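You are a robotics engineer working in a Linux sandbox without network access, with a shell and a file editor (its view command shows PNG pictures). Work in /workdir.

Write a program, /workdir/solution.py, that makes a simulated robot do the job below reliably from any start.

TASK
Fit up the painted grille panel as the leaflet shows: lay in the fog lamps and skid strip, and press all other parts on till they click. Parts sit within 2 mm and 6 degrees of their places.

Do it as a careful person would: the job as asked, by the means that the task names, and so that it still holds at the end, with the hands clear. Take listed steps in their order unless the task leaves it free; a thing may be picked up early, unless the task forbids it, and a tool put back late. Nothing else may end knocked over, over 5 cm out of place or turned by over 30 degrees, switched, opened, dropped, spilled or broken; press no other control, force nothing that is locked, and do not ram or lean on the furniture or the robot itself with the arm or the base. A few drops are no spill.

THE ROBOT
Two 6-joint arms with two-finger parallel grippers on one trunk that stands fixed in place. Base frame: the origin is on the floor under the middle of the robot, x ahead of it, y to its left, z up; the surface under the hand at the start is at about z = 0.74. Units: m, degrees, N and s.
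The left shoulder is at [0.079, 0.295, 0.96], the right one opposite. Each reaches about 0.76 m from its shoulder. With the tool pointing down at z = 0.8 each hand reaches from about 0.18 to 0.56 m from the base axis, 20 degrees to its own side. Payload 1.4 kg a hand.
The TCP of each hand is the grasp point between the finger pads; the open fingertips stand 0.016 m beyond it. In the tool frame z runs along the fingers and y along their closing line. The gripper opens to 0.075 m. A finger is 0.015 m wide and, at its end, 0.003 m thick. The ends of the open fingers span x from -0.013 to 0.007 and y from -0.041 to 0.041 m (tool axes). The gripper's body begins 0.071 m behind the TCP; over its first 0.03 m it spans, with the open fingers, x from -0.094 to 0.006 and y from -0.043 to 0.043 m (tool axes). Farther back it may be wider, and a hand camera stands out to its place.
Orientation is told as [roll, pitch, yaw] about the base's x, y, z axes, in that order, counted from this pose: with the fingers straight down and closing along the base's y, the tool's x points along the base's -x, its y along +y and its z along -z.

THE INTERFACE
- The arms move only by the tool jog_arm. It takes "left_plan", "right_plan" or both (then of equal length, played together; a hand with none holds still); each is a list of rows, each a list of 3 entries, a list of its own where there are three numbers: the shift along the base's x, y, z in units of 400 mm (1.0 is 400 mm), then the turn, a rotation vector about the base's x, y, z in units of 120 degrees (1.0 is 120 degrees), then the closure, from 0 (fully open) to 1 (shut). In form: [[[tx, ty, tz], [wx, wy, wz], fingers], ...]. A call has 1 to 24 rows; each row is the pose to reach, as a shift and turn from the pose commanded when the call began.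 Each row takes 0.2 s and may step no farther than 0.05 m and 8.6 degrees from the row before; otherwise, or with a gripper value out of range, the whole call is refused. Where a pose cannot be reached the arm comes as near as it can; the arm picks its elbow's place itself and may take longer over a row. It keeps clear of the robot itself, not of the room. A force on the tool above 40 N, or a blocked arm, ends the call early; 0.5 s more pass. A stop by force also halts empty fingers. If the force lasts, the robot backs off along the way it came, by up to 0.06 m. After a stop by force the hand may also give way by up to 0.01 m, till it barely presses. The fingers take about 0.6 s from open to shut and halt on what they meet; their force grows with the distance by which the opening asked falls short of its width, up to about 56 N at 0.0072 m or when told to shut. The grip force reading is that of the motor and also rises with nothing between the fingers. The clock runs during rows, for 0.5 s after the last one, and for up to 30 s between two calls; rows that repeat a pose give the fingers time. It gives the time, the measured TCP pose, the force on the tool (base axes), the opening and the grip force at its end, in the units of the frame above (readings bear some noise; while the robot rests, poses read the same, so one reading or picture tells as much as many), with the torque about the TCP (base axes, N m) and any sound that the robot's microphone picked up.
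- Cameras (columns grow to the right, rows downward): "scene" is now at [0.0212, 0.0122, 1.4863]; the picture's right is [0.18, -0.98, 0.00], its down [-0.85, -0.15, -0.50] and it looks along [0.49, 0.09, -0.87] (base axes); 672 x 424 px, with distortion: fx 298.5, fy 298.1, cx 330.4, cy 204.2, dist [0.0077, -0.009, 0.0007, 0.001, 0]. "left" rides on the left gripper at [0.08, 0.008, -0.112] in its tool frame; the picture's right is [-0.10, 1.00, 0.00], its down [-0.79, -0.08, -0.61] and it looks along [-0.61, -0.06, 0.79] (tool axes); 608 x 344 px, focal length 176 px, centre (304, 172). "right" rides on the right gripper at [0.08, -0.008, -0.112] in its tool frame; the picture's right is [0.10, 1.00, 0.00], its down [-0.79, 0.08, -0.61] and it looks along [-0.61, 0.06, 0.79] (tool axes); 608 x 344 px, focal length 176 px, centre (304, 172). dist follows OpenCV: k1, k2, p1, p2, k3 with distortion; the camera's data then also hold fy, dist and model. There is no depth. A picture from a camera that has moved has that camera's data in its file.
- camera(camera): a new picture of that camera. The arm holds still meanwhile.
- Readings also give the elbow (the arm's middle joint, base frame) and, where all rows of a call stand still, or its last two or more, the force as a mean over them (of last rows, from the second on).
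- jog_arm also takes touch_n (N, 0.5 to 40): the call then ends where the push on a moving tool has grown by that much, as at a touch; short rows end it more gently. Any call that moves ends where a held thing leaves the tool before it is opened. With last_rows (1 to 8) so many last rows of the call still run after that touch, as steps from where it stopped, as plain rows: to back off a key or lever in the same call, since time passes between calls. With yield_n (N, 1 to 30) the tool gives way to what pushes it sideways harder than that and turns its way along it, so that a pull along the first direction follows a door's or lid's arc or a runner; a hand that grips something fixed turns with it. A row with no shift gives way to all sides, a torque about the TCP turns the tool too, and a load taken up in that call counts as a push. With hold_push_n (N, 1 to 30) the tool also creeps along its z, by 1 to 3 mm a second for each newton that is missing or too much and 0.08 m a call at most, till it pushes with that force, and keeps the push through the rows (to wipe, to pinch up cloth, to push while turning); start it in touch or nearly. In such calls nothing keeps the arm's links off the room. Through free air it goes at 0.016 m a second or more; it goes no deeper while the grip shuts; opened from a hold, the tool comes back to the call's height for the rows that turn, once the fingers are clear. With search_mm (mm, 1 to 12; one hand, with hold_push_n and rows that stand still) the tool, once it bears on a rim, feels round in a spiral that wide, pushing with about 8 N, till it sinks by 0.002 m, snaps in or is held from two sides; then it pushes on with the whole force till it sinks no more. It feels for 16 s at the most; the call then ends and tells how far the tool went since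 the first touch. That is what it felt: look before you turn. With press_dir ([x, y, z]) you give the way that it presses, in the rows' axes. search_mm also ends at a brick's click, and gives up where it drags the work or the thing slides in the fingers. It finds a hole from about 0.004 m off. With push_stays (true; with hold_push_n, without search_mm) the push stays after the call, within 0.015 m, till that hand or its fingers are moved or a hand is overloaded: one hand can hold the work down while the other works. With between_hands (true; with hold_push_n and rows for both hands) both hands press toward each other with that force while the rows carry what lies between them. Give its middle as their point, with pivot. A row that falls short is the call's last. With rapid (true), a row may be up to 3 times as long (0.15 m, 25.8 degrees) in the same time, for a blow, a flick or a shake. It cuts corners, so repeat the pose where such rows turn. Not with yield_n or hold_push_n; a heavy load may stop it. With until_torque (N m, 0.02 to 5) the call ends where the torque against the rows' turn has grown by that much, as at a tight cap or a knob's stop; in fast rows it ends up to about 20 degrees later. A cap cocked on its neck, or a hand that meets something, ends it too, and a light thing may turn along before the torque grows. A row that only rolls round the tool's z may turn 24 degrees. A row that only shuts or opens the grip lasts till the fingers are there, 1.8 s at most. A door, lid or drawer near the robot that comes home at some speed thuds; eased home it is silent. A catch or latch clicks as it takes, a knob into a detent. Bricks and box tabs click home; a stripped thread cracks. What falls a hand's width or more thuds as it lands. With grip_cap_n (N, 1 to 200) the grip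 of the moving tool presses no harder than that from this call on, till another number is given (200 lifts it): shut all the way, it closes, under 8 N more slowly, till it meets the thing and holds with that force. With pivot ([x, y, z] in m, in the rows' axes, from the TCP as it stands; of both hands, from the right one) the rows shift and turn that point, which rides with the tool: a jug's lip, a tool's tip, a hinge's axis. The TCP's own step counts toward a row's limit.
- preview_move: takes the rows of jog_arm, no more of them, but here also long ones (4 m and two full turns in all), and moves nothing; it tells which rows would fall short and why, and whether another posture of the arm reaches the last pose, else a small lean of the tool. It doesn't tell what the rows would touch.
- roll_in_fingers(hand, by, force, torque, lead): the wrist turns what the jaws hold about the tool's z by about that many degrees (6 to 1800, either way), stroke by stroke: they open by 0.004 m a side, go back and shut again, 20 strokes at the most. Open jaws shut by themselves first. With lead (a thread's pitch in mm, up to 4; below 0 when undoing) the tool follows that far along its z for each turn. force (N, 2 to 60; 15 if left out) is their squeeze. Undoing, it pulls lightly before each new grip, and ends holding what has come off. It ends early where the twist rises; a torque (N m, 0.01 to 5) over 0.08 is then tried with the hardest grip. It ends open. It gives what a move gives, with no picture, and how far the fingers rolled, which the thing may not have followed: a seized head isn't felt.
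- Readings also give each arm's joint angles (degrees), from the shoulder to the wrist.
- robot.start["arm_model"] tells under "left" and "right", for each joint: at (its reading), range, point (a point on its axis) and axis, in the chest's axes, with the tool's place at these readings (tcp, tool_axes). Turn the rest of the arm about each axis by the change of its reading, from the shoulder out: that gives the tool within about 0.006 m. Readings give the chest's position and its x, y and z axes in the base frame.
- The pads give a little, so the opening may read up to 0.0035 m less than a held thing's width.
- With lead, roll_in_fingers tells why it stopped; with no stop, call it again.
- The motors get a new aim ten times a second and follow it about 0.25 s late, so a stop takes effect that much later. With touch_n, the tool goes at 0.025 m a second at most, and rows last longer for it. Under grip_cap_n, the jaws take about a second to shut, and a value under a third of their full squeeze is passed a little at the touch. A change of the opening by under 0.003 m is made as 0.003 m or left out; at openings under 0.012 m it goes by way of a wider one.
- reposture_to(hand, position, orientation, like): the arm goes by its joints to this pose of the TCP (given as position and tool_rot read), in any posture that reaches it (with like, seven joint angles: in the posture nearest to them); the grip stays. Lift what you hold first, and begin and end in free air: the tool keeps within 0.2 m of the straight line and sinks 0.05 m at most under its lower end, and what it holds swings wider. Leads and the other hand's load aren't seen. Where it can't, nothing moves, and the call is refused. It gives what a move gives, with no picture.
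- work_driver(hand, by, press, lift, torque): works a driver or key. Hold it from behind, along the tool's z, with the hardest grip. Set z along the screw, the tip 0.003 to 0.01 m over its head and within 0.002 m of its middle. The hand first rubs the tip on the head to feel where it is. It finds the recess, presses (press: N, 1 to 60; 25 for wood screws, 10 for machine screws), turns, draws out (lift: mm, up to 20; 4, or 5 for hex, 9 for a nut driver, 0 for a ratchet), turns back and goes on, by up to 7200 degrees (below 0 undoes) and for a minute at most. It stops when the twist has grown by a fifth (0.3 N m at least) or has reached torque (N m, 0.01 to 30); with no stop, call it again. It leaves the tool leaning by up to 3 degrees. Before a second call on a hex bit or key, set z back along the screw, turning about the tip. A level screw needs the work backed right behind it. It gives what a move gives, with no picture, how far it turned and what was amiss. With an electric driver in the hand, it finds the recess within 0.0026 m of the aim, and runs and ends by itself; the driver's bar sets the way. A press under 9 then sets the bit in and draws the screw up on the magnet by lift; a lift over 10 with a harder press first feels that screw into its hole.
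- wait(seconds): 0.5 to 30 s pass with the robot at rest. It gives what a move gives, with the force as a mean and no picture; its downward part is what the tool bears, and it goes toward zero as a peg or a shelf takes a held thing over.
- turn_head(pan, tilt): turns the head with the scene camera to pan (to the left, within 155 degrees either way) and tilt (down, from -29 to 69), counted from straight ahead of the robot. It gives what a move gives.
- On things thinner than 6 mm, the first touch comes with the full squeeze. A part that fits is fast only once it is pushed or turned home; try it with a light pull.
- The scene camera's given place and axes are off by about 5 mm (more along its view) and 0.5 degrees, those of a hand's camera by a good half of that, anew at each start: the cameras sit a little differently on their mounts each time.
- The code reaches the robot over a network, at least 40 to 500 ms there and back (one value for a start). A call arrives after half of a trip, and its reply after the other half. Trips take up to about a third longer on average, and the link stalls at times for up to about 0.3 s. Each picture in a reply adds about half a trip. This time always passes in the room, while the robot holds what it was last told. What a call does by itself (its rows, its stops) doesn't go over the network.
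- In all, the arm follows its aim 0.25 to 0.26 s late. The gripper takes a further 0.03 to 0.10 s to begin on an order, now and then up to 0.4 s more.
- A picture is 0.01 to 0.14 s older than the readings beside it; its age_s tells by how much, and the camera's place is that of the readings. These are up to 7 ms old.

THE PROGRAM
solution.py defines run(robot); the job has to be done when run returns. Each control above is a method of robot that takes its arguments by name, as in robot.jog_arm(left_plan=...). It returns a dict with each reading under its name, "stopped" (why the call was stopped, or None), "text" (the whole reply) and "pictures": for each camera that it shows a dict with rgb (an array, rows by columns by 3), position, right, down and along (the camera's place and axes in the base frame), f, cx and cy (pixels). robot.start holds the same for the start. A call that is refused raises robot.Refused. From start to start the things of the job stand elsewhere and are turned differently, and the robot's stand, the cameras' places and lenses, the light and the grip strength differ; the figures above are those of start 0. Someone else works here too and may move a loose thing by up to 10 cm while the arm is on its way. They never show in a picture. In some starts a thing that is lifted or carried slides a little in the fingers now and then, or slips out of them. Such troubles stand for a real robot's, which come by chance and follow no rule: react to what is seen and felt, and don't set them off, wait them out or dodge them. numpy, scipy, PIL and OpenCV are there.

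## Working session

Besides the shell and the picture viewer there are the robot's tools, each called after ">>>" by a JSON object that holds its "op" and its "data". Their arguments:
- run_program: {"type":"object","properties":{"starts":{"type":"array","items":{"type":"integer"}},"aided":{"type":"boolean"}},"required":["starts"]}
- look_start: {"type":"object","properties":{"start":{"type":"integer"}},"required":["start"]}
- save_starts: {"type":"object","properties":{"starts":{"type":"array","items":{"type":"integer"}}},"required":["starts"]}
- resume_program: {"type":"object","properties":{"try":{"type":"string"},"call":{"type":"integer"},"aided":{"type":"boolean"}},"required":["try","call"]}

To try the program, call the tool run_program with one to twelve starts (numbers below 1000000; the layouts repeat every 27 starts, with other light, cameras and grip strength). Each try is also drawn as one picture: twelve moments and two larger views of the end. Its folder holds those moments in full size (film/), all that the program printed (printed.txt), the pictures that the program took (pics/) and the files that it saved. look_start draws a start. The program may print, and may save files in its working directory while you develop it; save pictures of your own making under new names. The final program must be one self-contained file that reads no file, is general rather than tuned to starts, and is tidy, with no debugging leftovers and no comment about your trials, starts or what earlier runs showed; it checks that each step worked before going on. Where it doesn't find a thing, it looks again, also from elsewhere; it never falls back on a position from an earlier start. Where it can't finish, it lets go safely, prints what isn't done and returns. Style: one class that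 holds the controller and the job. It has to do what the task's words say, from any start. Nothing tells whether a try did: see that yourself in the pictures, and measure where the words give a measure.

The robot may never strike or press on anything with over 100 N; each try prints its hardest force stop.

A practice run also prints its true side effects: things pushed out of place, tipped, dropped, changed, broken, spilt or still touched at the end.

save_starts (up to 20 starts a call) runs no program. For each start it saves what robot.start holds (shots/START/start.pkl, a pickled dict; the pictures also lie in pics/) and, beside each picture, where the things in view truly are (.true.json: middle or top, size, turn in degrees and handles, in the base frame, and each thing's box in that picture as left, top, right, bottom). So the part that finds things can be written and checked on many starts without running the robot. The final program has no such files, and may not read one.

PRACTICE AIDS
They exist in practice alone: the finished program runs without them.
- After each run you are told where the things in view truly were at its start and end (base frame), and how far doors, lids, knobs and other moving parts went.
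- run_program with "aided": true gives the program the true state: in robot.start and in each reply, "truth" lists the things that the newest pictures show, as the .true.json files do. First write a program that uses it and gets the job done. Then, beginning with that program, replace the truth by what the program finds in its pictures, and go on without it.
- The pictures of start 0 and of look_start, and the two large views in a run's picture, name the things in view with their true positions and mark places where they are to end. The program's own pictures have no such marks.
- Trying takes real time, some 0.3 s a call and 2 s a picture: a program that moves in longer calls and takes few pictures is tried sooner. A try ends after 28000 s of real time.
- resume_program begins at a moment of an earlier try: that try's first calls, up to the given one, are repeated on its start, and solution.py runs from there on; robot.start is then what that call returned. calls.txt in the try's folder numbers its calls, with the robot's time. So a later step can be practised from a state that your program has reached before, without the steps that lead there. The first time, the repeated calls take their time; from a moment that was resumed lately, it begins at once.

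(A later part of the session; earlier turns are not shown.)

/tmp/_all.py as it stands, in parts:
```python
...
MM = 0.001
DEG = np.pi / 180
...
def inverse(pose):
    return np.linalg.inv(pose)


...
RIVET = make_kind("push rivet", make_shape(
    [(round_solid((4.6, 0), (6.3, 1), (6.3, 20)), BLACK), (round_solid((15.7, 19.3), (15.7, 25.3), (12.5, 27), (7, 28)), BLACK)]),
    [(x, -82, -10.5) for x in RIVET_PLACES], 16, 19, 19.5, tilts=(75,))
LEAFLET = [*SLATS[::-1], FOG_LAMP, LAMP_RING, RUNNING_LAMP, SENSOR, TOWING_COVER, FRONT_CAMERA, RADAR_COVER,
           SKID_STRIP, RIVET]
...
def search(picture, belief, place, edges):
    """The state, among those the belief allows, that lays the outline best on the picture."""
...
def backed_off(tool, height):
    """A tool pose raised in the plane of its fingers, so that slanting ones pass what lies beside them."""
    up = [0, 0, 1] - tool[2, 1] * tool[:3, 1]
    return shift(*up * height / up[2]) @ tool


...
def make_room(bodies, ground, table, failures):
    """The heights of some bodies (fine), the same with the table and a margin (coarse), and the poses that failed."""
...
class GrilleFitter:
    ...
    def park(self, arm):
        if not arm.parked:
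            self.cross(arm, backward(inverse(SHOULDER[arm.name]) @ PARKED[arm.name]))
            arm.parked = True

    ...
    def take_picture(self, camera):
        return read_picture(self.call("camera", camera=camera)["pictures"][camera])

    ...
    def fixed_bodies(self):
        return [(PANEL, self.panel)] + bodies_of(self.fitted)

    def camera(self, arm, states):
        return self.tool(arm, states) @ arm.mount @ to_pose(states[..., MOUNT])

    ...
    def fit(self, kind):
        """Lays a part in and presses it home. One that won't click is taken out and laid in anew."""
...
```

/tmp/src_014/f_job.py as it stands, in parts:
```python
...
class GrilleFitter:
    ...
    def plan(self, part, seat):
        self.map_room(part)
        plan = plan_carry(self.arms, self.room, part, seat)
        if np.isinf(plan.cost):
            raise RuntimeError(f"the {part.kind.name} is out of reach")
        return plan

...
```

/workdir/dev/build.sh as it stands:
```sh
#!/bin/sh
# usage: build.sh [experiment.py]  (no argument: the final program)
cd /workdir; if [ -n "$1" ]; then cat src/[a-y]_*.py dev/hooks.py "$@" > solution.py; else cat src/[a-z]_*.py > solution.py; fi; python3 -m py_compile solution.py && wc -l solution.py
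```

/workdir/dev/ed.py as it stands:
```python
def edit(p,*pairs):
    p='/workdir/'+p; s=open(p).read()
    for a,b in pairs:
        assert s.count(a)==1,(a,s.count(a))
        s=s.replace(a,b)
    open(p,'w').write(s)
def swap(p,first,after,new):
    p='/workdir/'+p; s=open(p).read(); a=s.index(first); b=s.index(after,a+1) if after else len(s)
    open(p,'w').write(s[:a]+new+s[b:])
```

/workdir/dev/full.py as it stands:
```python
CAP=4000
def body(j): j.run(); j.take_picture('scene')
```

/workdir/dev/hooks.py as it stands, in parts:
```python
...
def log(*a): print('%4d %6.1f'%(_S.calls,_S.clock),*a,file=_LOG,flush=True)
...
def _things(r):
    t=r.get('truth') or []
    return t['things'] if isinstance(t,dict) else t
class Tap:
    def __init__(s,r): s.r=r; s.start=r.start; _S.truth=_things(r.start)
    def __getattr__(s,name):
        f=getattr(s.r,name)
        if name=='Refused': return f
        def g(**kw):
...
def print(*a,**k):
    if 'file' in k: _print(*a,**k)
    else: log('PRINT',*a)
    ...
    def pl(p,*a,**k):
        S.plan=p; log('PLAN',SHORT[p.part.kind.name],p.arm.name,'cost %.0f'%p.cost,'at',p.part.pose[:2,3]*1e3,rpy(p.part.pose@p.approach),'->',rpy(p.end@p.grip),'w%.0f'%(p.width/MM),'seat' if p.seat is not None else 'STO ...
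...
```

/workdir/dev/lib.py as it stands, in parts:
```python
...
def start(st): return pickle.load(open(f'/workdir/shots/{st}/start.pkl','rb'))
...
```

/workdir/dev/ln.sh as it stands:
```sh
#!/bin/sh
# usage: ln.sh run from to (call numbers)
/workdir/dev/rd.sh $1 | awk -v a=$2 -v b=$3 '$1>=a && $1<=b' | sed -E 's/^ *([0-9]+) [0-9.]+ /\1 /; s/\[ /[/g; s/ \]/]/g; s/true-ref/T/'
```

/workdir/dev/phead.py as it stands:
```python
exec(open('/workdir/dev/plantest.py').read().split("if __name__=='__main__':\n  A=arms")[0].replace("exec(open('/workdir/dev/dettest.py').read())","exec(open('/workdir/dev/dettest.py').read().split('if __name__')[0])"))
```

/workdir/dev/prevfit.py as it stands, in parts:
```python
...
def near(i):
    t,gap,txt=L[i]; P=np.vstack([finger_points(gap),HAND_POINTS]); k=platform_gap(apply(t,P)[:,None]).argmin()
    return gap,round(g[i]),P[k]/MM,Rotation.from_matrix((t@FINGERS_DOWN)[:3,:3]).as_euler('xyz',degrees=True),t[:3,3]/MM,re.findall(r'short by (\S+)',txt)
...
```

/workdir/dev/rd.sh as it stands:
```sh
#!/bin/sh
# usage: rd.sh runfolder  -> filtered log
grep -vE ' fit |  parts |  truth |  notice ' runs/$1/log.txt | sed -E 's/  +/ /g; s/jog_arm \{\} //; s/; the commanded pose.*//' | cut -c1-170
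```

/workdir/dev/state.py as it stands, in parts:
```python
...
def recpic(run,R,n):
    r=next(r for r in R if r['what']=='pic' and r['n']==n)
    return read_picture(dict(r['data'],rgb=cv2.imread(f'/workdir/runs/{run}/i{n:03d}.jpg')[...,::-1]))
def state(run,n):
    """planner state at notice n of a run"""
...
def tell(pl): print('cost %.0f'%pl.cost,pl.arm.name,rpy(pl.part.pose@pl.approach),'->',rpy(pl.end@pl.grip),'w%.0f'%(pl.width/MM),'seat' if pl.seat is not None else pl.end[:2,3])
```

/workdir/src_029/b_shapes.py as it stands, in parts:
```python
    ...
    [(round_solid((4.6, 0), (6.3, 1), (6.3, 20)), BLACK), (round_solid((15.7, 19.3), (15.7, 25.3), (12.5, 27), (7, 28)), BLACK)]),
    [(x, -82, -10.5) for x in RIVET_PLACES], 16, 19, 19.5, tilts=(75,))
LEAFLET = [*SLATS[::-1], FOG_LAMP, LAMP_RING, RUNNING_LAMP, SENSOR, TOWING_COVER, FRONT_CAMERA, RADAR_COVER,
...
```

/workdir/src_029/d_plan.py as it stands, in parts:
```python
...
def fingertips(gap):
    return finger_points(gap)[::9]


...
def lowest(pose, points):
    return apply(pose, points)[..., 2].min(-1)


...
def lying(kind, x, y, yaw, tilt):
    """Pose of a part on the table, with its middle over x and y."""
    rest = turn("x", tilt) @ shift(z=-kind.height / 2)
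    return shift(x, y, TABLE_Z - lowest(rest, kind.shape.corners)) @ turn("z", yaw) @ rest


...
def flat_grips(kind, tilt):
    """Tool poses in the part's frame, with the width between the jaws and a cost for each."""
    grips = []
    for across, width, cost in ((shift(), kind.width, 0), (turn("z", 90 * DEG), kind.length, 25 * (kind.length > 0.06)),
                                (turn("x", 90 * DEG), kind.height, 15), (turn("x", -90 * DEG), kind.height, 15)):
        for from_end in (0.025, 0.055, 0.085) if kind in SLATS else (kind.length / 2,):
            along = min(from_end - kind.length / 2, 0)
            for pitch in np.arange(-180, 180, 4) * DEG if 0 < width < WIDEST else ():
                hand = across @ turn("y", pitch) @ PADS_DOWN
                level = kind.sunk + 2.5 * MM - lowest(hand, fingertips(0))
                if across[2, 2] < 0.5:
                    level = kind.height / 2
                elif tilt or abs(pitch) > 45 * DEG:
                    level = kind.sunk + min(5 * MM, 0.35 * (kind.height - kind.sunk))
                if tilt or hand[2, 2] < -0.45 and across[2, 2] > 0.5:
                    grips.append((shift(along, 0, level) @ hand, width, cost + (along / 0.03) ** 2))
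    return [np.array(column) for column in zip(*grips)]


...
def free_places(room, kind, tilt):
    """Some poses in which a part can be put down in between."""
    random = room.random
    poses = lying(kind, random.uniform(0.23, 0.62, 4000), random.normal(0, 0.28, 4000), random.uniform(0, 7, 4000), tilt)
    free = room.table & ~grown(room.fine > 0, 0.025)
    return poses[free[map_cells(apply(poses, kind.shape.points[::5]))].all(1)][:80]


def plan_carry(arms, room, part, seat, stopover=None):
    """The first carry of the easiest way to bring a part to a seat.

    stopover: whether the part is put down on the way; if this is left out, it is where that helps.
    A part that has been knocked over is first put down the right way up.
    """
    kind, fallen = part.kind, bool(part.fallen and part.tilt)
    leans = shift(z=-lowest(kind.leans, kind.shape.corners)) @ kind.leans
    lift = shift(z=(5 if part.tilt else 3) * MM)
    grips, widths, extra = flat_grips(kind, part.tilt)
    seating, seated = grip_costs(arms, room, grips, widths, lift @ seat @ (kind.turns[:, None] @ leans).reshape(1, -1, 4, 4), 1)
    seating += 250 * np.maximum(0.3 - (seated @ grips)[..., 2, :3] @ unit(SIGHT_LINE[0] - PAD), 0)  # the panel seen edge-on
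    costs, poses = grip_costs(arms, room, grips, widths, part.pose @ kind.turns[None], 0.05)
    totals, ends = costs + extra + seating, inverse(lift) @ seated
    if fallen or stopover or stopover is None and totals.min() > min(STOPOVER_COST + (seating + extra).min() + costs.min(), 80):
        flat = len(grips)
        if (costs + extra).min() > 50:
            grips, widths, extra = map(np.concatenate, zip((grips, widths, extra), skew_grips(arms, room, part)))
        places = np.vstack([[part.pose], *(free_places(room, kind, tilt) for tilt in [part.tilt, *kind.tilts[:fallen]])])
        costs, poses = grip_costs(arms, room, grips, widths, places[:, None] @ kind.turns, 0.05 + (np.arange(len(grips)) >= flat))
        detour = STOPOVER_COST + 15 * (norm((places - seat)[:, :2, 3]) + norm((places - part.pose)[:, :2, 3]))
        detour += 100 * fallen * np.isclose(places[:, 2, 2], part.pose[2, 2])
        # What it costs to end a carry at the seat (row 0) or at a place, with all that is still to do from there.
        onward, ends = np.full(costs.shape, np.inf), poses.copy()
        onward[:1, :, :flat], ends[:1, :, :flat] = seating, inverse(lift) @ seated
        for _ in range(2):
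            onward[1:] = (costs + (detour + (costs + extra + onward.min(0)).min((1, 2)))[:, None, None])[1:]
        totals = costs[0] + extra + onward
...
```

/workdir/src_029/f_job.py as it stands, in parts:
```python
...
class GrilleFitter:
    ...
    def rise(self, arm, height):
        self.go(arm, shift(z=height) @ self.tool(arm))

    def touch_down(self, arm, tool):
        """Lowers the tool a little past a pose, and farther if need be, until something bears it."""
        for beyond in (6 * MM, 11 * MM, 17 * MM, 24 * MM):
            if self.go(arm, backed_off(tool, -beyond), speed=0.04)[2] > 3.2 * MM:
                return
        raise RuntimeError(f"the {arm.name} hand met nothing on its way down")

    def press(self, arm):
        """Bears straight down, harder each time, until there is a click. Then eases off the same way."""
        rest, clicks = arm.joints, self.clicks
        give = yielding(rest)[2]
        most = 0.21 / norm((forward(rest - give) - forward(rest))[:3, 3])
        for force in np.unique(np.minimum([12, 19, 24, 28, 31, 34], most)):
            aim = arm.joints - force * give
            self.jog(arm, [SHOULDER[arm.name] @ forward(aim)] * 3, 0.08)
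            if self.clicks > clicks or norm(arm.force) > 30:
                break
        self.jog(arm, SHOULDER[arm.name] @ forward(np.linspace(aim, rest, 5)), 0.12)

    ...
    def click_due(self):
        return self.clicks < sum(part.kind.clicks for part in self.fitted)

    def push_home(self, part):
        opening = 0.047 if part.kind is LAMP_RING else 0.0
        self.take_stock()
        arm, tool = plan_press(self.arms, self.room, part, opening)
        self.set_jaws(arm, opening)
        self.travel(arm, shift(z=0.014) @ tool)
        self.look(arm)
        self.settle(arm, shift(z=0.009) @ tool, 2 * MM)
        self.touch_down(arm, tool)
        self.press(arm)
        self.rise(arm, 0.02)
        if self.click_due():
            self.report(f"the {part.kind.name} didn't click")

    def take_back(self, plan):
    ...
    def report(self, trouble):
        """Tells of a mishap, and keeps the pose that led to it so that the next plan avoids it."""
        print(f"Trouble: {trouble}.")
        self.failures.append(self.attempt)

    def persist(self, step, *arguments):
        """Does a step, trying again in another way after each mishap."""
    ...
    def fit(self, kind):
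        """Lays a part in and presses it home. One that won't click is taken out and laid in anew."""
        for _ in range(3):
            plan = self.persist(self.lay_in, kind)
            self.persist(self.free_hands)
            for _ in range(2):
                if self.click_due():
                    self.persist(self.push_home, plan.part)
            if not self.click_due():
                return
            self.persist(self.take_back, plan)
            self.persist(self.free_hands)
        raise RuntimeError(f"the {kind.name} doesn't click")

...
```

```bash
cd /workdir && python3 - <<'E'
exec(open('/workdir/dev/ed.py').read())
edit('src/b_shapes.py',("16, 19, 19.5, tilts=(75,))","16, 19, 19.5, tilts=(75,), falls=(180,))"))
edit('src/f_job.py',("[12, 19, 24, 28, 31, 34]","[12, 19, 24, 28, 31]"),
("""    def push_home(self, part):
        opening""","""    def push_home(self, part):
        if not self.click_due():
            return
        opening"""),
("""        self.rise(arm, 0.02)
        if self.click_due():
            self.report(f"the {part.kind.name} didn't click")
""","""        self.rise(arm, 0.02)
"""),
("""            for _ in range(2):
                if self.click_due():
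                    self.persist(self.push_home, plan.part)
            if not self.click_due():
                return
""","""            self.persist(self.push_home, plan.part)
            if not self.click_due():
                return
            self.report(f"the {kind.name} didn't click")
"""))
E
grep -a "#31[123] fit" runs/030_start1025/log.txt; OMP_NUM_THREADS=1 timeout 500 python3 dev/fallen.py 030_start1025:200-302 | cut -c1-150
```

```text
1299 2642.1       #311 fit panel share 0.83 len 457 surprise 1.5
1313 2664.8       #312 fit panel share 0.84 len 560 surprise 2.2
1330 2693.4       #313 fit panel share 0.65 len 257 surprise 1.5
start1025 237 right rivet/180(0.455,-0.423)w1.3 yaw 57 q0.70 | T []
start1025 246 right rivet/180(0.455,-0.421)w1.3 yaw 158 q0.77 | T []
start1025 249 right rivet/180(0.474,-0.433)w1.4 yaw 7 q0.74 | T []
start1025 251 right rivet/180(0.474,-0.433)w1.4 yaw 135 q0.77 | T []
start1025 253 right rivet/180(0.486,-0.450)w1.4 yaw 141 q0.76 | T []
start1025 257 left rivet/180(0.347,-0.108)w1.4 yaw 45 q0.73 | T []
start1025 258 scene rivet/180(0.345,-0.108)w1.2 yaw 201 q0.57 | T []
start1025 259 left rivet/180(0.347,-0.109)w1.4 yaw 55 q0.73 | T []
start1025 262 right rivet/180(0.347,-0.108)w1.4 yaw 88 q0.75 | T []
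start1025 263 scene rivet/180(0.345,-0.108)w1.3 yaw 191 q0.62 | T []
start1025 264 left rivet/180(0.348,-0.108)w1.4 yaw 187 q0.77 | T []
start1025 268 left rivet/180(0.284,0.123)w1.4 yaw 163 q0.74 | T []
start1025 298 left rivet/180(0.281,0.126)w1.4 yaw 68 q0.73 | T []
start1025 301 left rivet/180(0.278,0.120)w1.4 yaw 71 q0.70 | T []
030_start1025 18 views 20 sightings 5s
```

```bash
cd /workdir && python3 - <<'E'
exec(open('/workdir/dev/ed.py').read())
edit('src/d_plan.py',
("""                    level = kind.sunk + min(5 * MM, 0.35 * (kind.height - kind.sunk))
""","""                    level = kind.sunk + min(5 * MM if tilt < np.pi else MM, 0.35 * (kind.height - kind.sunk))
"""),
("""        places = np.vstack([[part.pose], *(free_places(room, kind, tilt) for tilt in [part.tilt, *kind.tilts[:fallen]])])
""","""        tilts = [part.tilt, *np.maximum(kind.tilts[:fallen], part.tilt - 80 * DEG)]
        places = np.vstack([[part.pose], *(free_places(room, kind, tilt) for tilt in tilts)])
"""),
("A part that has been knocked over is first put down the right way up.","A part that has been knocked over is first put down so that it comes to rest the right way up."))
E
cat > /tmp/t.py <<'E'
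exec(open('/workdir/dev/state.py').read())
for n,xy in ((246,(.455,-.421)),(253,(.486,-.45)),(259,(.347,-.109)),(268,(.284,.123)),(268,(.66,-.3)),(268,(.70,-.3))):
    s=state('030_start1025',n); p=s.near(*xy); p.tilt=RIVET.falls[0]; p.fallen=True; p.pose=lying(RIVET,*xy,1.,p.tilt)
    seats=[q for q in s.panel@RIVET.seats if not any(np.allclose(q,x.pose) for x in s.parts)]
    t=time.time(); pl=plan_carry(s.arms,s.room(p),p,seats[0]); tell(pl); print('  tilt',np.arccos(pl.end[2,2])/DEG,'tips',lowest(p.pose@pl.approach,fingertips(.016))/MM,lowest(pl.end@pl.grip,fingertips(.016))/MM,time.time()-t)
E
OMP_NUM_THREADS=1 timeout 300 python3 /tmp/t.py; (OMP_NUM_THREADS=1 timeout 550 python3 dev/fallen.py 030_start101{2,3,4,5,6,7} > /tmp/f1.txt &  OMP_NUM_THREADS=1 timeout 550 python3 dev/fallen.py 030_start10{18,19,20,21,22} 030_start1025:0-200 > /tmp/f2.txt; wait); cut -c1-150 /tmp/f1.txt /tmp/f2.txt
```

```text
cost 296 right [  0  32 -93] -> [  0 -48 100] w16 [ 0.32 -0.09]
  tilt 100.0 tips 741.7780564717074 742.0825999664312 1.8949863910675049
cost 297 right [   0   32 -138] -> [  0 -48 100] w16 [ 0.32 -0.09]
  tilt 100.0 tips 741.7780564717074 742.0825999664312 1.7789158821105957
cost 291 right [  0  32 147] -> [  0 -48 100] w16 [ 0.32 -0.09]
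  tilt 100.0 tips 741.7780564717074 742.0825999664312 1.7557907104492188
cost 292 left [  0 -48 -93] -> [   0   32 -102] w16 [0.32 0.07]
  tilt 100.0 tips 741.3774085776225 742.483247860516 1.7455401420593262
cost 298 right [  0 -48  42] -> [  0  32 -94] w16 [ 0.27 -0.17]
  tilt 100.0 tips 741.3774085776225 742.483247860516 1.6985230445861816
cost 299 right [  0 -48  27] -> [  0  32 -94] w16 [ 0.27 -0.17]
  tilt 100.0 tips 741.3774085776225 742.483247860516 1.7913410663604736
start1012 141 right cam/0(0.708,-0.117)w-0.1 radar(0.710,-0.119)w-1.2 yaw 177 q0.31 | T []
030_start1012 28 views 116 sightings 31s
030_start1013 30 views 117 sightings 31s
030_start1014 29 views 125 sightings 34s
start1015 105 scene run/78(0.235,0.058)p1.0 radar(0.232,0.058)p0.7 yaw 151 q0.80 | T [('run', 90, 151.0)]
start1015 106 left run/78(0.236,0.057)w1.1 radar(0.228,0.060)w0.5 yaw 150 q0.82 | T [('run', 90, 151.0)]
030_start1015 32 views 138 sightings 37s
start1016 68 scene rivet/180(0.307,0.323)w1.2 sens/77(0.310,0.321)w-2.4 yaw 75 q0.61 | T []
030_start1016 32 views 167 sightings 42s
030_start1017 32 views 167 sightings 44s
030_start1018 34 views 149 sightings 37s
start1019 16 right cam/0(0.682,-0.238)w0.4 radar(0.682,-0.231)w0.2 yaw 170 q0.86 | T []
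030_start1019 28 views 131 sightings 35s
030_start1020 36 views 167 sightings 45s
030_start1021 28 views 181 sightings 52s
030_start1022 33 views 143 sightings 34s
start1025 24 right sens(0.366,0.007)p0.8 tow(0.372,0.006)p0.2 yaw 65 q0.66 | T [('sens', 77, 273.0)]
start1025 33 right sens/77(0.366,0.006)w0.9 tow(0.364,0.004)w-0.6 yaw 288 q0.50 | T [('sens', 77, 273.0)]
start1025 42 right sens(0.363,0.003)w1.2 tow(0.363,0.005)w-0.5 yaw 60 q0.59 | T [('sens', 77, 273.0)]
start1025 51 right sens/77(0.367,0.008)w1.2 rivet/180(0.370,0.009)w-0.8 yaw 288 q0.61 | T [('sens', 77, 273.0)]
start1025 71 right sens(0.363,0.003)w1.1 tow(0.364,0.003)w-1.1 yaw 70 q0.55 | T [('sens', 77, 273.0)]
start1025 79 left rivet(0.370,0.006)p0.6 sens(0.366,0.006)p-0.0 yaw 188 q0.66 | T [('sens', 77, 273.0)]
start1025 88 left sens/77(0.366,0.009)w1.1 rivet(0.369,0.004)w-0.1 yaw 292 q0.69 | T [('sens', 77, 273.0)]
start1025 92 right sens(0.363,0.006)w1.2 tow(0.363,0.006)w-1.3 yaw 31 q0.69 | T [('sens', 77, 273.0)]
start1025 101 left sens/77(0.366,0.011)w1.1 rivet(0.369,0.005)w-0.2 yaw 278 q0.77 | T [('sens', 77, 273.0)]
start1025 114 right sens(0.363,0.005)w1.2 tow(0.363,0.003)w-1.0 yaw 51 q0.61 | T [('sens', 77, 273.0)]
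start1025 123 right sens/77(0.366,0.007)w1.2 rivet/180(0.370,0.009)w-0.7 yaw 281 q0.61 | T [('sens', 77, 273.0)]
030_start1025 48 views 171 sightings 42s
```

```bash
cd /workdir && cat dev/crop.py | head -20; OMP_NUM_THREADS=1 timeout 100 python3 dev/why.py 030_start1016:1,68:0.307,0.323 030_start1019:16:0.682,-0.238 030_start1025:42,51,114,123:0.366,0.006 | cut -c1-200
```

```text
__name__='x'; exec(open('/workdir/dev/notice.py').read())
ims=[]
for a in sys.argv[1:]:
    r,ns,xy=a.split(':'); R=Rec(r); c=np.array([*map(float,xy.split(',')),.748])
    for n in map(int,ns.split(',')):
        e=next(r for r in R.R if r['what']=='notice' and r['n']==n); p=R.pic(n); p.pose=e['pose']
        q=apply(inverse(p.pose),c); u,v=project(p,q); h=float(os.environ.get('H',.03))/q[2]*np.mean(p.focal)
        ims.append(label(draw(p,[],(u-h,v-h,int(u-h)+int(2*h),int(v-h)+int(2*h)),size=200),'%s #%d'%(r[9:],n)))
save('a',grid(ims,5))
start1016 1 
start1016 68 [n85 solid45 rivet/180 q0.61 s78 sens/77 q-0.08 s-16] rivet/180(0.307,0.323)w1.2
start1019 16 [n6701 solid6202 s4/0 q0.85 s1320 s3/0 q0.87 s1215] s1(0.706,-0.195)w-0.2 cam/0(0.682,-0.238)w0.4 sens(0.681,-0.214)w-0.3
start1025 42 [n292 solid220 sens/0 q0.59 s143 tow/0 q0.17 s61] sens(0.363,0.003)w1.2
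start1025 51 [n202 solid139 sens/77 q0.61 s123 rivet/180 q0.40 s43] sens/77(0.367,0.008)w1.2
start1025 114 [n272 solid201 sens/0 q0.61 s136 tow/0 q0.10 s37] sens(0.363,0.005)w1.2
start1025 123 [n200 solid135 sens/77 q0.61 s122 rivet/180 q0.47 s43] sens/77(0.366,0.007)w1.2
```

View /workdir/v/a.png

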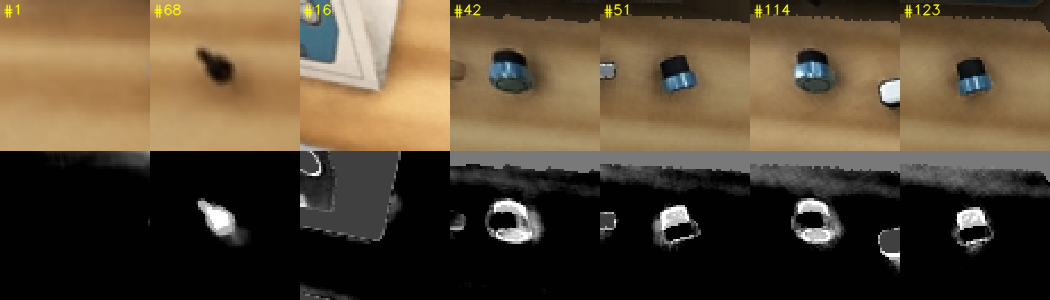

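```bash
cd /workdir && cat > dev/mkresume.py <<'E'
# usage: mkresume.py RUN picno  -> dev/res.py : goes on with the job from the state at that notice
exec(open('/workdir/dev/state.py').read())
run,n=sys.argv[1],int(sys.argv[2]); s=state(run,n); N=[r for r in s.R if r['what']=='notice'][0]
he=inverse(recpic(run,s.R,N['n']).pose)@N['pose']
open('/workdir/dev/res.py','w').write(f'''CAP=2500
def body(j):
    j.panel=np.array({s.panel.tolist()}); j.head_error=np.array({he.tolist()})
    j.fitted=[SimpleNamespace(kind=KINDS[k],pose=np.array(p),tilt=0) for k,p in {[(p.kind.name,p.pose.tolist()) for p in s.parts if p.fitted]}]
    j.clicks=sum(p.kind.clicks for p in j.fitted)
    for arm in j.arms:
        arm.opening=arm.gap
        if arm.reading[2,3]<.9: j.rise(arm,.05)
    j.room=make_room(j.fixed_bodies(),j.ground,j.table,[])
    j.persist(j.survey)
    for arm in j.arms: j.persist(j.calibrate,arm)
    for kind in [k for k in LEAFLET for _ in k.seats][len(j.fitted):][:{sys.argv[3] if len(sys.argv)>3 else 20}]: j.fit(kind)
    for arm in j.arms: j.park(arm)
    j.take_picture('scene')
''')
E
OMP_NUM_THREADS=1 python3 dev/mkresume.py 030_start1025 246 && dev/build.sh dev/res.py
```

```text
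1829 solution.py
```

>>> {"op": "resume_program", "data": {"try": "030_start1025", "call": 1017, "aided": true}}

```text
start 1025: the program crashed; ended at 2069 s after 0 calls; force stops 0; side effects: none; picture: runs/031_start1025/film.png
truly, at the start (base frame, m): fog lamp middle [0.646, 0.175, 0.758], turned 99.0 degrees; fog lamp middle [0.692, 0.305, 0.758], turned 106.0 degrees; skid strip middle [0.581, -0.487, 0.746], turned -100.0 degrees; longest chrome slat middle [0.334, 0.155, 0.747], turned -89.0 degrees; long chrome slat middle [0.342, -0.19, 0.747], turned -90.0 degrees; short chrome slat middle [0.284, -0.181, 0.747], turned -107.0 degrees; shortest chrome slat middle [0.372, 0.125, 0.747], turned -91.0 degrees; lamp ring middle [0.563, 0.243, 0.749], turned -85.0 degrees; lamp ring middle [0.55, 0.363, 0.749], turned -78.0 degrees; running lamp middle [0.457, 0.241, 0.749], turned -133.0 degrees; running lamp middle [0.388, 0.275, 0.749], turned -109.0 degrees; parking sensor middle [0.641, -0.076, 0.75], turned 21.0 degrees; radar cover middle [0.51, -0.418, 0.748], turned -4.0 degrees; front camera middle [0.31, -0.544, 0.751], turned 91.0 degrees; towing eye cover middle [0.431, -0.611, 0.748], turned 126.0 degrees; push rivet middle [0.475, -0.352, 0.746], turned -55.0 degrees
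truly, at the end (base frame, m): fog lamp middle [0.525, 0.108, 0.776], turned 114.0 degrees; fog lamp middle [0.506, -0.264, 0.776], turned -36.0 degrees; skid strip middle [0.428, -0.074, 0.777], turned 87.0 degrees; longest chrome slat middle [0.588, -0.082, 0.779], turned -93.0 degrees; long chrome slat middle [0.56, -0.08, 0.779], turned 87.0 degrees; short chrome slat middle [0.532, -0.079, 0.779], turned 87.0 degrees; shortest chrome slat middle [0.504, -0.077, 0.779], turned -93.0 degrees; lamp ring middle [0.507, -0.264, 0.783], turned -15.0 degrees; lamp ring middle [0.525, 0.108, 0.783], turned -99.0 degrees; running lamp middle [0.572, -0.269, 0.776], turned 87.0 degrees; running lamp middle [0.591, 0.106, 0.776], turned -93.0 degrees; parking sensor middle [0.474, -0.2, 0.772], turned -58.0 degrees; parking sensor middle [0.486, 0.048, 0.772], turned 6.0 degrees; radar cover middle [0.469, -0.016, 0.775], turned 87.0 degrees; front camera middle [0.466, -0.076, 0.775], turned 87.0 degrees; towing eye cover middle [0.463, -0.135, 0.775], turned 52.0 degrees
Traceback (most recent call last):
  File "solution.py", line 1811, in run
    j=GrilleFitter(Tap(robot)); instrument(j)
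  File "solution.py", line 1084, in __init__
    arm.mount = inverse(arm.reading) @ read_picture(robot.start["pictures"][arm.name]).pose
                                                    ~~~~~~~~~~~~~~~~~~~~~~~^^^^^^^^^^
KeyError: 'left'
```

```bash
cd /workdir && python3 - <<'E'
exec(open('/workdir/dev/ed.py').read())
edit('dev/hooks.py',("    def __init__(s,r): s.r=r; s.start=r.start; _S.truth=_things(r.start)\n","""    def __init__(s,r):
        s.r=r; s.start=r.start; _S.truth=_things(r.start)
        if len(r.start['pictures'])<3: s.start=dict(r.wait(seconds=1),pictures={c:r.camera(camera=c)['pictures'][c] for c in ('left','right')})
"""))
E
dev/build.sh dev/res.py
```

```text
1831 solution.py
```

>>> {"op": "resume_program", "data": {"try": "030_start1025", "call": 1017, "aided": true}}

```text
start 1025: the program ran to its end; ended at 2276 s after 95 calls; force stops 0; side effects: none; picture: runs/032_start1025/film.png
truly, at the start (base frame, m): fog lamp middle [0.646, 0.175, 0.758], turned 99.0 degrees; fog lamp middle [0.692, 0.305, 0.758], turned 106.0 degrees; skid strip middle [0.581, -0.487, 0.746], turned -100.0 degrees; longest chrome slat middle [0.334, 0.155, 0.747], turned -89.0 degrees; long chrome slat middle [0.342, -0.19, 0.747], turned -90.0 degrees; short chrome slat middle [0.284, -0.181, 0.747], turned -107.0 degrees; shortest chrome slat middle [0.372, 0.125, 0.747], turned -91.0 degrees; lamp ring middle [0.563, 0.243, 0.749], turned -85.0 degrees; lamp ring middle [0.55, 0.363, 0.749], turned -78.0 degrees; running lamp middle [0.457, 0.241, 0.749], turned -133.0 degrees; running lamp middle [0.388, 0.275, 0.749], turned -109.0 degrees; parking sensor middle [0.641, -0.076, 0.75], turned 21.0 degrees; radar cover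 middle [0.51, -0.418, 0.748], turned -4.0 degrees; front camera middle [0.31, -0.544, 0.751], turned 91.0 degrees; towing eye cover middle [0.431, -0.611, 0.748], turned 126.0 degrees; push rivet middle [0.475, -0.352, 0.746], turned -55.0 degrees
truly, at the end (base frame, m): fog lamp middle [0.525, 0.108, 0.776], turned 114.0 degrees; fog lamp middle [0.506, -0.264, 0.776], turned -36.0 degrees; skid strip middle [0.428, -0.074, 0.777], turned 87.0 degrees; longest chrome slat middle [0.588, -0.082, 0.779], turned -93.0 degrees; long chrome slat middle [0.56, -0.08, 0.779], turned 87.0 degrees; short chrome slat middle [0.532, -0.079, 0.779], turned 87.0 degrees; shortest chrome slat middle [0.504, -0.077, 0.779], turned -93.0 degrees; lamp ring middle [0.507, -0.264, 0.783], turned -15.0 degrees; lamp ring middle [0.525, 0.108, 0.783], turned -99.0 degrees; running lamp middle [0.572, -0.269, 0.776], turned 87.0 degrees; running lamp middle [0.591, 0.106, 0.776], turned -93.0 degrees; parking sensor middle [0.474, -0.2, 0.772], turned -58.0 degrees; parking sensor middle [0.486, 0.048, 0.772], turned 6.0 degrees; radar cover middle [0.469, -0.016, 0.775], turned 87.0 degrees; front camera middle [0.466, -0.076, 0.775], turned 87.0 degrees; towing eye cover middle [0.463, -0.135, 0.775], turned 52.0 degrees
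```

```bash
cd /workdir && dev/ln.sh 032_start1025 1 100 | cut -c1-170 | head -40
```

```text
6 SURVEY #1 {} extra 0 block 1
36 PLAN rivet right cost 296 at [454.5 -423.] [0 32 -125] -> [0 -48 96] w16 STOP [339.3 -196.8] #14 
40 sight #15 [-19.1 2.4 31.2 0.1 0.3 -0.1] 
42 felt 2.6 True
43 sight #16 [1. 0.3 -1.3 -0.6 -0.5 -0.3] 
45 picked #16 gap 15.1 grip [1. 0. -1.3 0. -0.6 0.] 
48 #17 at [-19.6 1.9 -4.9 0.1 -0.3 0.5] Fz 1 
54 PLAN rivet left cost 14 at [336.5 -202.4] [0 -39 -82] -> [0 36 -153] w16 seat #18 
60 sight #19 [15. -0.5 19.6 -1.8 -0.2 -1.9] 
62 felt 1.1 True
63 sight #20 [-0.2 -1.3 -2.1 1.1 -0.1 1.] 
67 picked #21 gap 14.8 grip [-0.7 -0. -1.2 -0. 0.1 0.] 
70 #22 at [0.6 0. 35.8 -0. -0.8 0.2] Fz 0 
72 #23 at [-0.2 -0.8 24.7 -0.2 -0.3 0.] Fz 1 
76 #24 at [0.1 -0.9 7.2 -0.4 -1. 0.1] Fz 2 
78 #25 at [-0.7 -0.3 5.3 -0.1 -0.1 0.2] Fz 2 
78 inserted rivet
87 F [2.1, -0.9, 18.6] w 0.0 heard: snap
88 press rivet left L0/-0 [12, 19, 4] ok
92 END fitted 20 clicks 17 fails 0 real 154 cpu 15
```

```bash
cd /workdir && dev/ln.sh 030_start1013 275 400 | cut -c1-150 | head -48; dev/ln.sh 030_start1014 815 905 | cut -c1-120 | head -14; dev/ln.sh 030_start1012 715 730 | cut -c1-160; dev/ln.sh 030_start1016 830 850 | cut -c1-160
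```

```text
275 PLAN ring left cost 0 at [435. 487.5] [0 4 137] -> [0 4 5] w57 seat #72 T [-1. 1.5 0.2] yaw -122 tilt 0
278 sight #73 [-3.1 -3.3 23.5 0.3 0.1 0.] T [-2.7 -0.4 0.3] yaw -122 tilt 0
280 felt 0.6 True
281 sight #74 [-0.1 -0.2 -5. 0.2 0.1 0.] T [-1.7 -0.3 0.3] yaw -122 tilt 0
290 picked #75 gap 55.0 grip [0.6 -0.2 -0.9 -0.6 1.3 -0.1] T [-0.9 -0. 1.1] yaw -122 tilt 0
293 #76 at [0.2 0.5 28. -0. -0. 0.1] Fz -0 T [0.1 1.2 23.2] yaw 107 tilt 7
295 #77 at [-0.2 -0.2 17.3 0. -0. -0.] Fz 0 T [0.1 0.2 8.2] yaw 107 tilt 10
299 #78 at [0.6 -0.3 14.4 -0.3 -0.1 -0.1] Fz 4 T [0.1 0.2 5.2] yaw 107 tilt 9
303 #79 at [1.5 -0.3 13.8 -0.2 0.3 0.1] Fz 3 T [1.1 0.2 4.2] yaw 107 tilt 8
307 #80 at [1.8 -0.2 13.4 -0.4 0. -0.] Fz 4 T [1.1 0.2 4.2] yaw 107 tilt 8
311 #81 at [1.4 -0.2 13.1 -0.4 -0.6 0.1] Fz 5 T [1.1 0.2 4.2] yaw 107 tilt 8
315 #82 at [1.7 -0.2 11.8 -0.3 0.2 -0.1] Fz 4 T [1.1 0.2 3.2] yaw 107 tilt 6
319 #83 at [1.9 -0.1 11.2 -0.5 -1.1 0.1] Fz 4 T [1.1 0.2 2.2] yaw 107 tilt 5
323 #84 at [2. -0.2 11. -0.2 -0.4 0.2] Fz 4 T [1.1 0.2 2.2] yaw 107 tilt 4
327 #85 at [2. -0. 10.9 -0.7 -0.1 0.2] Fz 5 T [1.1 0.2 2.2] yaw 107 tilt 4
331 #86 at [2.1 -0.1 10.6 -0.5 -1.8 0.1] Fz 6 T [1.1 0.2 2.2] yaw 107 tilt 4
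333 #87 at [2.4 -0.3 10.7 -0.5 -1.8 0.1] Fz 4 T [1.1 0.2 2.2] yaw 107 tilt 4
337 #88 at [2.5 -0. 10.3 -0.3 0.1 0.] Fz 5 T [1.1 1.2 1.2] yaw 107 tilt 2
339 #89 at [2.5 0. 10.2 -0.3 0.2 0.] Fz 5 T [1.1 0.2 1.2] yaw 107 tilt 1
343 #90 at [2.2 0.1 10.7 -0.8 -1.7 0.1] Fz 5 T [1.1 0.2 2.2] yaw 107 tilt 3
345 #91 at [2.4 -0.2 10.5 -0.8 -1.6 0.1] Fz 6 T [1.1 0.2 2.2] yaw 107 tilt 3
349 #92 at [2.3 -0.1 10.7 -0.5 -1.5 0.1] Fz 5 T [1.1 0.2 2.2] yaw 107 tilt 3
351 #93 at [2.7 -0.4 10.1 -0.5 -1.6 0.] Fz 6 T [1.1 0.2 1.2] yaw 107 tilt 3
355 #94 at [2.7 0.3 10.2 -0.4 -0.4 0.1] Fz 4 T [1.1 1.2 1.2] yaw 107 tilt 1
357 #95 at [2.7 0.2 10. -0.5 -0.4 0.1] Fz 5 T [1.1 1.2 1.2] yaw 107 tilt 1
361 #96 at [2.2 -0. 10.7 -0.7 -2.8 0.1] Fz 5 T [1.1 0.2 2.2] yaw 107 tilt 3
363 #97 at [2.6 -0.4 10.4 -0.8 -2.9 0.1] Fz 4 T [1.1 0.2 2.2] yaw 107 tilt 3
363 PRINT Trouble: the lamp ring doesn't go in.
367 #98 at [-16. 296.6 -16.2 -1.2 1.3 131.7] Fz 0 
373 PLAN ring left cost 0 at [342. 402.] [0 4 135] -> [0 4 -115] w57 seat #99 T [0. -1. 0.2] yaw -131 tilt 0
376 sight #100 [-2. -0.4 23.4 0.1 0.1 -0.1] T [-0.9 -1.5 0.3] yaw -131 tilt 0
378 felt 0.4 True
379 sight #101 [1.4 0.5 -5.3 -0.2 -0.1 0.1] T [-0.9 -0.8 0.3] yaw -131 tilt 0
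383 picked #102 gap 55.9 grip [-0.2 -0. 1.7 0. -0.8 0.] T [-1.4 -1.4 -0.4] yaw -131 tilt 0
386 #103 at [0.4 -1.4 28.5 -0.5 -0.1 0.1] Fz -1 T [1.1 1.2 30.2] yaw -21 tilt 1
388 #104 at [0.3 -1.2 16.7 -0.5 0. -0.1] Fz 0 T [1.1 1.2 18.2] yaw -21 tilt 1
392 #105 at [0.7 -0.5 -0.8 -0.6 -0.6 -0.] Fz 1 T [1.1 0.2 1.2] yaw -21 tilt 1
394 #106 at [0.7 -0.2 -1. -0.6 -0.6 -0.] Fz 1 T [1.1 0.2 1.2] yaw -21 tilt 1
394 inserted ring
816 felt -0.3 True
817 sight #204 [-1.3 -0.3 -1.6 0.1 0. 1.3] 
821 picked #204 gap 27.2 grip [-0. 0. -0.6 0.1 0.1 -0.] 
823 #205 at [-0.5 18.9 4.8 0. 0.1 -0.2] Fz 1 
829 PLAN rivet right cost 14 at [432.7 -358.4] [0 -39 20] -> [0 36 154] w16 seat #206 
832 sight #207 [17.1 -0.7 18.3 -3.4 0.2 -4.5] 
834 felt 0.3 True
835 sight #208 [1.4 -0.3 -3.6 -1.8 0.6 -2.7] 
840 picked #209 gap 14.7 grip [-0.4 -0.2 -0.1 0. -0.2 0.] 
843 #210 at [-1.7 1.2 35.5 0.3 -0.1 -0.1] Fz 1 
845 #211 at [-0.4 -0.9 24.1 -0.3 -0. 0.2] Fz 1 
849 #212 at [-1.6 -1.2 21.2 -0.2 0.7 0.] Fz 4 
853 #213 at [-1. -0.6 21.2 -0.1 0.9 0.1] Fz 5 
857 #214 at [-1.5 0.7 21.1 -0. 1. 0.1] Fz 5 
715 F [-0.6, -2.1, 16.9] w 0.0 heard: snap
716 press rivet right L0/0 [11, 17, 1] ok
719 PLAN rivet right cost 15 at [278. -102.4] [0 -35 75] -> [0 40 132] w16 seat #177 
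722 sight #178 [14.8 -1.9 20.3 -0.7 -0.1 -1.] 
724 F [-1.0, -1.6, 0.4] w 0.032 stopped in row 6 (right hand): the force on the tool passed its limit at 40 N (the readings are from after the stop)
724 PRINT Trouble: the right arm was held up (stopped in row 6 (right hand): the force on the tool passed its limit at 40 N (the readings are from after the sto
728 PLAN rivet right cost 19 at [435.5 -306.2] [0 35 -79] -> [0 -40 27] w16 seat #179 
831 PLAN rivet right cost 49 at [503.9 -186.6] [0 -1 -38] -> [0 -1 81] w16 STOP [322.1 -23.8] #202 
835 sight #203 [-0.1 -0.8 41.6 0.3 -0. -1.4] 
839 felt -0.5 True
840 sight #204 [-0.3 0.8 -4.7 -0.2 -0.2 0.3] 
842 picked #204 gap 14.6 grip [-0.2 -0. -4.7 0. -0.1 -0.] 
845 #205 at [-19.3 -0.7 5.9 -0. -0.1 0.2] Fz 0 
846 F [1.3, 1.9, -0.7] w 0.0146 stopped in row 5 (right hand): the force on the tool passed its limit at 40 N (the readings are from after the stop)
846 PRINT Trouble: the right arm was held up (stopped in row 5 (right hand): the force on the tool passed its limit at 40 N (the readings are from after the sto
850 #206 at [-54.1 -202.3 -125.1 114.2 0.4 -30.5] Fz 1 
```

```bash
cd /workdir && cat > dev/stops.py <<'E'
import sys,glob,re,pickle
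for f in sorted(sum((glob.glob(f'/workdir/runs/{r}_*/log.txt') for r in sys.argv[1:]),[])):
    R=None; plan=''
    for l in open(f,errors='ignore'):
        if 'PLAN' in l: plan=' '.join(l.split('#')[0].split()[3:])
        m=re.search(r'stopped in row (\d+).*limit at (\d+) N',l)
        if m and 'PRINT' not in l:
            c=int(l.split()[0]); R=R or pickle.load(open(f.replace('log.txt','rec.pkl'),'rb'))
            last=[r for r in R if r['what']=='steer' and r['call']<c][-1]
            print(f.split('/')[-2],c,'row',m[1],m[2],'N after',last['call'],last['by'][-3:],plan[:70])
E
python3 dev/stops.py 023 024 025 026 027 028 030
```

```text
023_start170 50 row 5 40 N after 49 ['straddle', 'settle', 'go'] s4 left cost 27 at [231. 139.5] [ 0 -24 -91] -> [ 0 -24 -88] w12 seat
023_start171 1170 row 1 40 N after 1169 ['pick', 'settle', 'go'] rivet right cost 105 at [456. -36.] [ 1 -35 0] -> [ -1 -6 -35] w29 STO
023_start180 687 row 6 40 N after 686 ['straddle', 'settle', 'go'] cam right cost 109 at [ 244.5 -280.5] [ 0 -2 -90] -> [ 0 -2 68] w26 ST
023_start180 1014 row 7 40 N after 1013 ['straddle', 'settle', 'go'] rivet right cost 57 at [ 293.9 -271.5] [ 0 39 -96] -> [ 0 -36 50] w16 
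023_start188 955 row 5 40 N after 954 ['straddle', 'settle', 'go'] cam right cost 70 at [ 294.2 -111. ] [ 0 42 -91] -> [ 0 -48 -3] w26 se
027_start194 179 row 1 40 N after 178 ['pick', 'settle', 'go'] s2 right cost 51 at [421.5 -85.5] [ 0 0 80] -> [ 0 0 97] w12 STOP [391
027_start199 49 row 5 40 N after 48 ['straddle', 'settle', 'go'] s4 left cost 43 at [264. 160.5] [ 0 0 70] -> [ 0 0 -85] w12 STOP [315.
028_start230 93 row 5 40 N after 92 ['straddle', 'settle', 'go'] s4 left cost 15 at [298.5 142.5] [ 0 -36 -80] -> [ 0 -36 -85] w12 seat
030_start1012 724 row 6 40 N after 723 ['straddle', 'settle', 'go'] rivet right cost 15 at [ 278. -102.4] [ 0 -35 75] -> [ 0 40 132] w16 s
030_start1016 846 row 5 40 N after 844 ['put_down', 'travel', 'cross'] rivet right cost 49 at [ 503.9 -186.6] [ 0 -1 -38] -> [ 0 -1 81] w16 S
030_start1025 1324 row 4 111 N after 1320 ['g', 'touch_down', 'go'] rivet left cost 19 at [272.4 99.5] [ 0 35 75] -> [ 0 -40 -48] w16 seat
```

```bash
cd /workdir && python3 - <<'E'
exec(open('/workdir/dev/ed.py').read())
edit('src/f_job.py',("backed_off(tool, -beyond), speed=0.04)","backed_off(tool, -beyond), speed=0.025)"))
E
cat dev/slips.py; OMP_NUM_THREADS=1 timeout 500 python3 dev/slips.py 017 018 019 020 021 023 024 026 027 028 030 | cut -c1-170
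```

```text
import glob,re,pickle,numpy as np,sys,os
N=dict(s4='longest chrome slat',s3='long chrome slat',s2='short chrome slat',s1='shortest chrome slat',fog='fog lamp',ring='lamp ring',run='running lamp',sens='parking sensor',tow='towing eye cover',cam='front camera',radar='radar cover',strip='skid strip',rivet='push rivet')
tot=0
for d in sorted(sum((glob.glob('/workdir/runs/%s_*'%a) for a in sys.argv[1:]),[])):
    if not os.path.exists(d+'/log.txt'): continue
    L=open(d+'/log.txt').read().split('\n'); k=0
    for i,l in enumerate(L):
        if 'PLAN' in l: plan=l.split()[3]; w=re.search(r' w(\d+)',l)
        if 'picked' in l: k+=1; tot+=1; t0=float(l.split()[1]); c0=int(l.split()[0])
        if 'left the tool' in l and 'PRINT' not in l:
            call=int(l.split()[0]); out=''
            for r in pickle.load(open(d+'/rec.pkl','rb')):
                if r['what']=='pic' and r['call']>call:
                    T=[t for t in r['truth'] if t['name']==N.get(plan,plan)]
                    if T: out=' '.join('%s t%d'%(t['centre'],t['tilt']) for t in T); break
            print(d[-11:],plan,w and w.group(0),'pick',k,'dt %.1f calls %d'%(float(l.split()[1])-t0,call-c0),re.search(r'row \d+',l).group(0),out)
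print(tot,'picks')
017_start11 strip  w24 pick 17 dt 3.1 calls 1 row 13 [0.568, -0.196, 0.746] t0
017_start24 s4  w12 pick 1 dt 1.5 calls 1 row 5 [0.264, 0.249, 0.747] t0
017_start25 s3  w12 pick 2 dt 1.5 calls 1 row 5 [0.306, -0.276, 0.747] t0
017_start25 strip  w24 pick 20 dt 3.0 calls 1 row 10 [0.431, -0.577, 0.746] t0
018_start22 s4  w12 pick 1 dt 24.6 calls 12 row 8 [0.641, -0.086, 0.772] t0
020_start63 radar  w42 pick 1 dt 2.1 calls 1 row 5 [0.758, -0.235, 0.751] t60
020_start63 fog  w48 pick 7 dt 2.2 calls 1 row 5 [0.584, 0.201, 0.776] t0 [0.595, 0.414, 0.758] t0
020_start76 s4  w12 pick 1 dt 2.7 calls 1 row 11 [0.438, 0.013, 0.747] t0
020_start78 fog  w48 pick 7 dt 1.4 calls 1 row 4 [0.483, 0.322, 0.776] t0 [0.331, 0.61, 0.758] t0
021_start68 s2  w12 pick 3 dt 2.4 calls 1 row 8 [0.369, -0.116, 0.747] t0
27_start195 s3  w12 pick 3 dt 1.0 calls 1 row 3 [0.33, -0.164, 0.747] t0
27_start205 tow  w31 pick 14 dt 89.7 calls 40 row 4 [0.342, -0.529, 0.749] t0
28_start217 s3  w12 pick 1 dt 2.7 calls 1 row 11 [0.316, -0.168, 0.746] t90
28_start220 strip  w24 pick 20 dt 2.3 calls 1 row 7 [0.427, -0.49, 0.746] t0
28_start220 strip  w24 pick 21 dt 1.2 calls 1 row 4 [0.426, -0.489, 0.746] t0
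0_start1016 fog  w48 pick 7 dt 1.9 calls 1 row 5 [0.499, 0.252, 0.776] t0 [0.594, 0.332, 0.758] t0
0_start1025 rivet  w16 pick 24 dt 3.2 calls 1 row 13 
1918 picks
```

```bash
cd /workdir
dev/build.sh dev/full.py
```

```text
1819 solution.py
```

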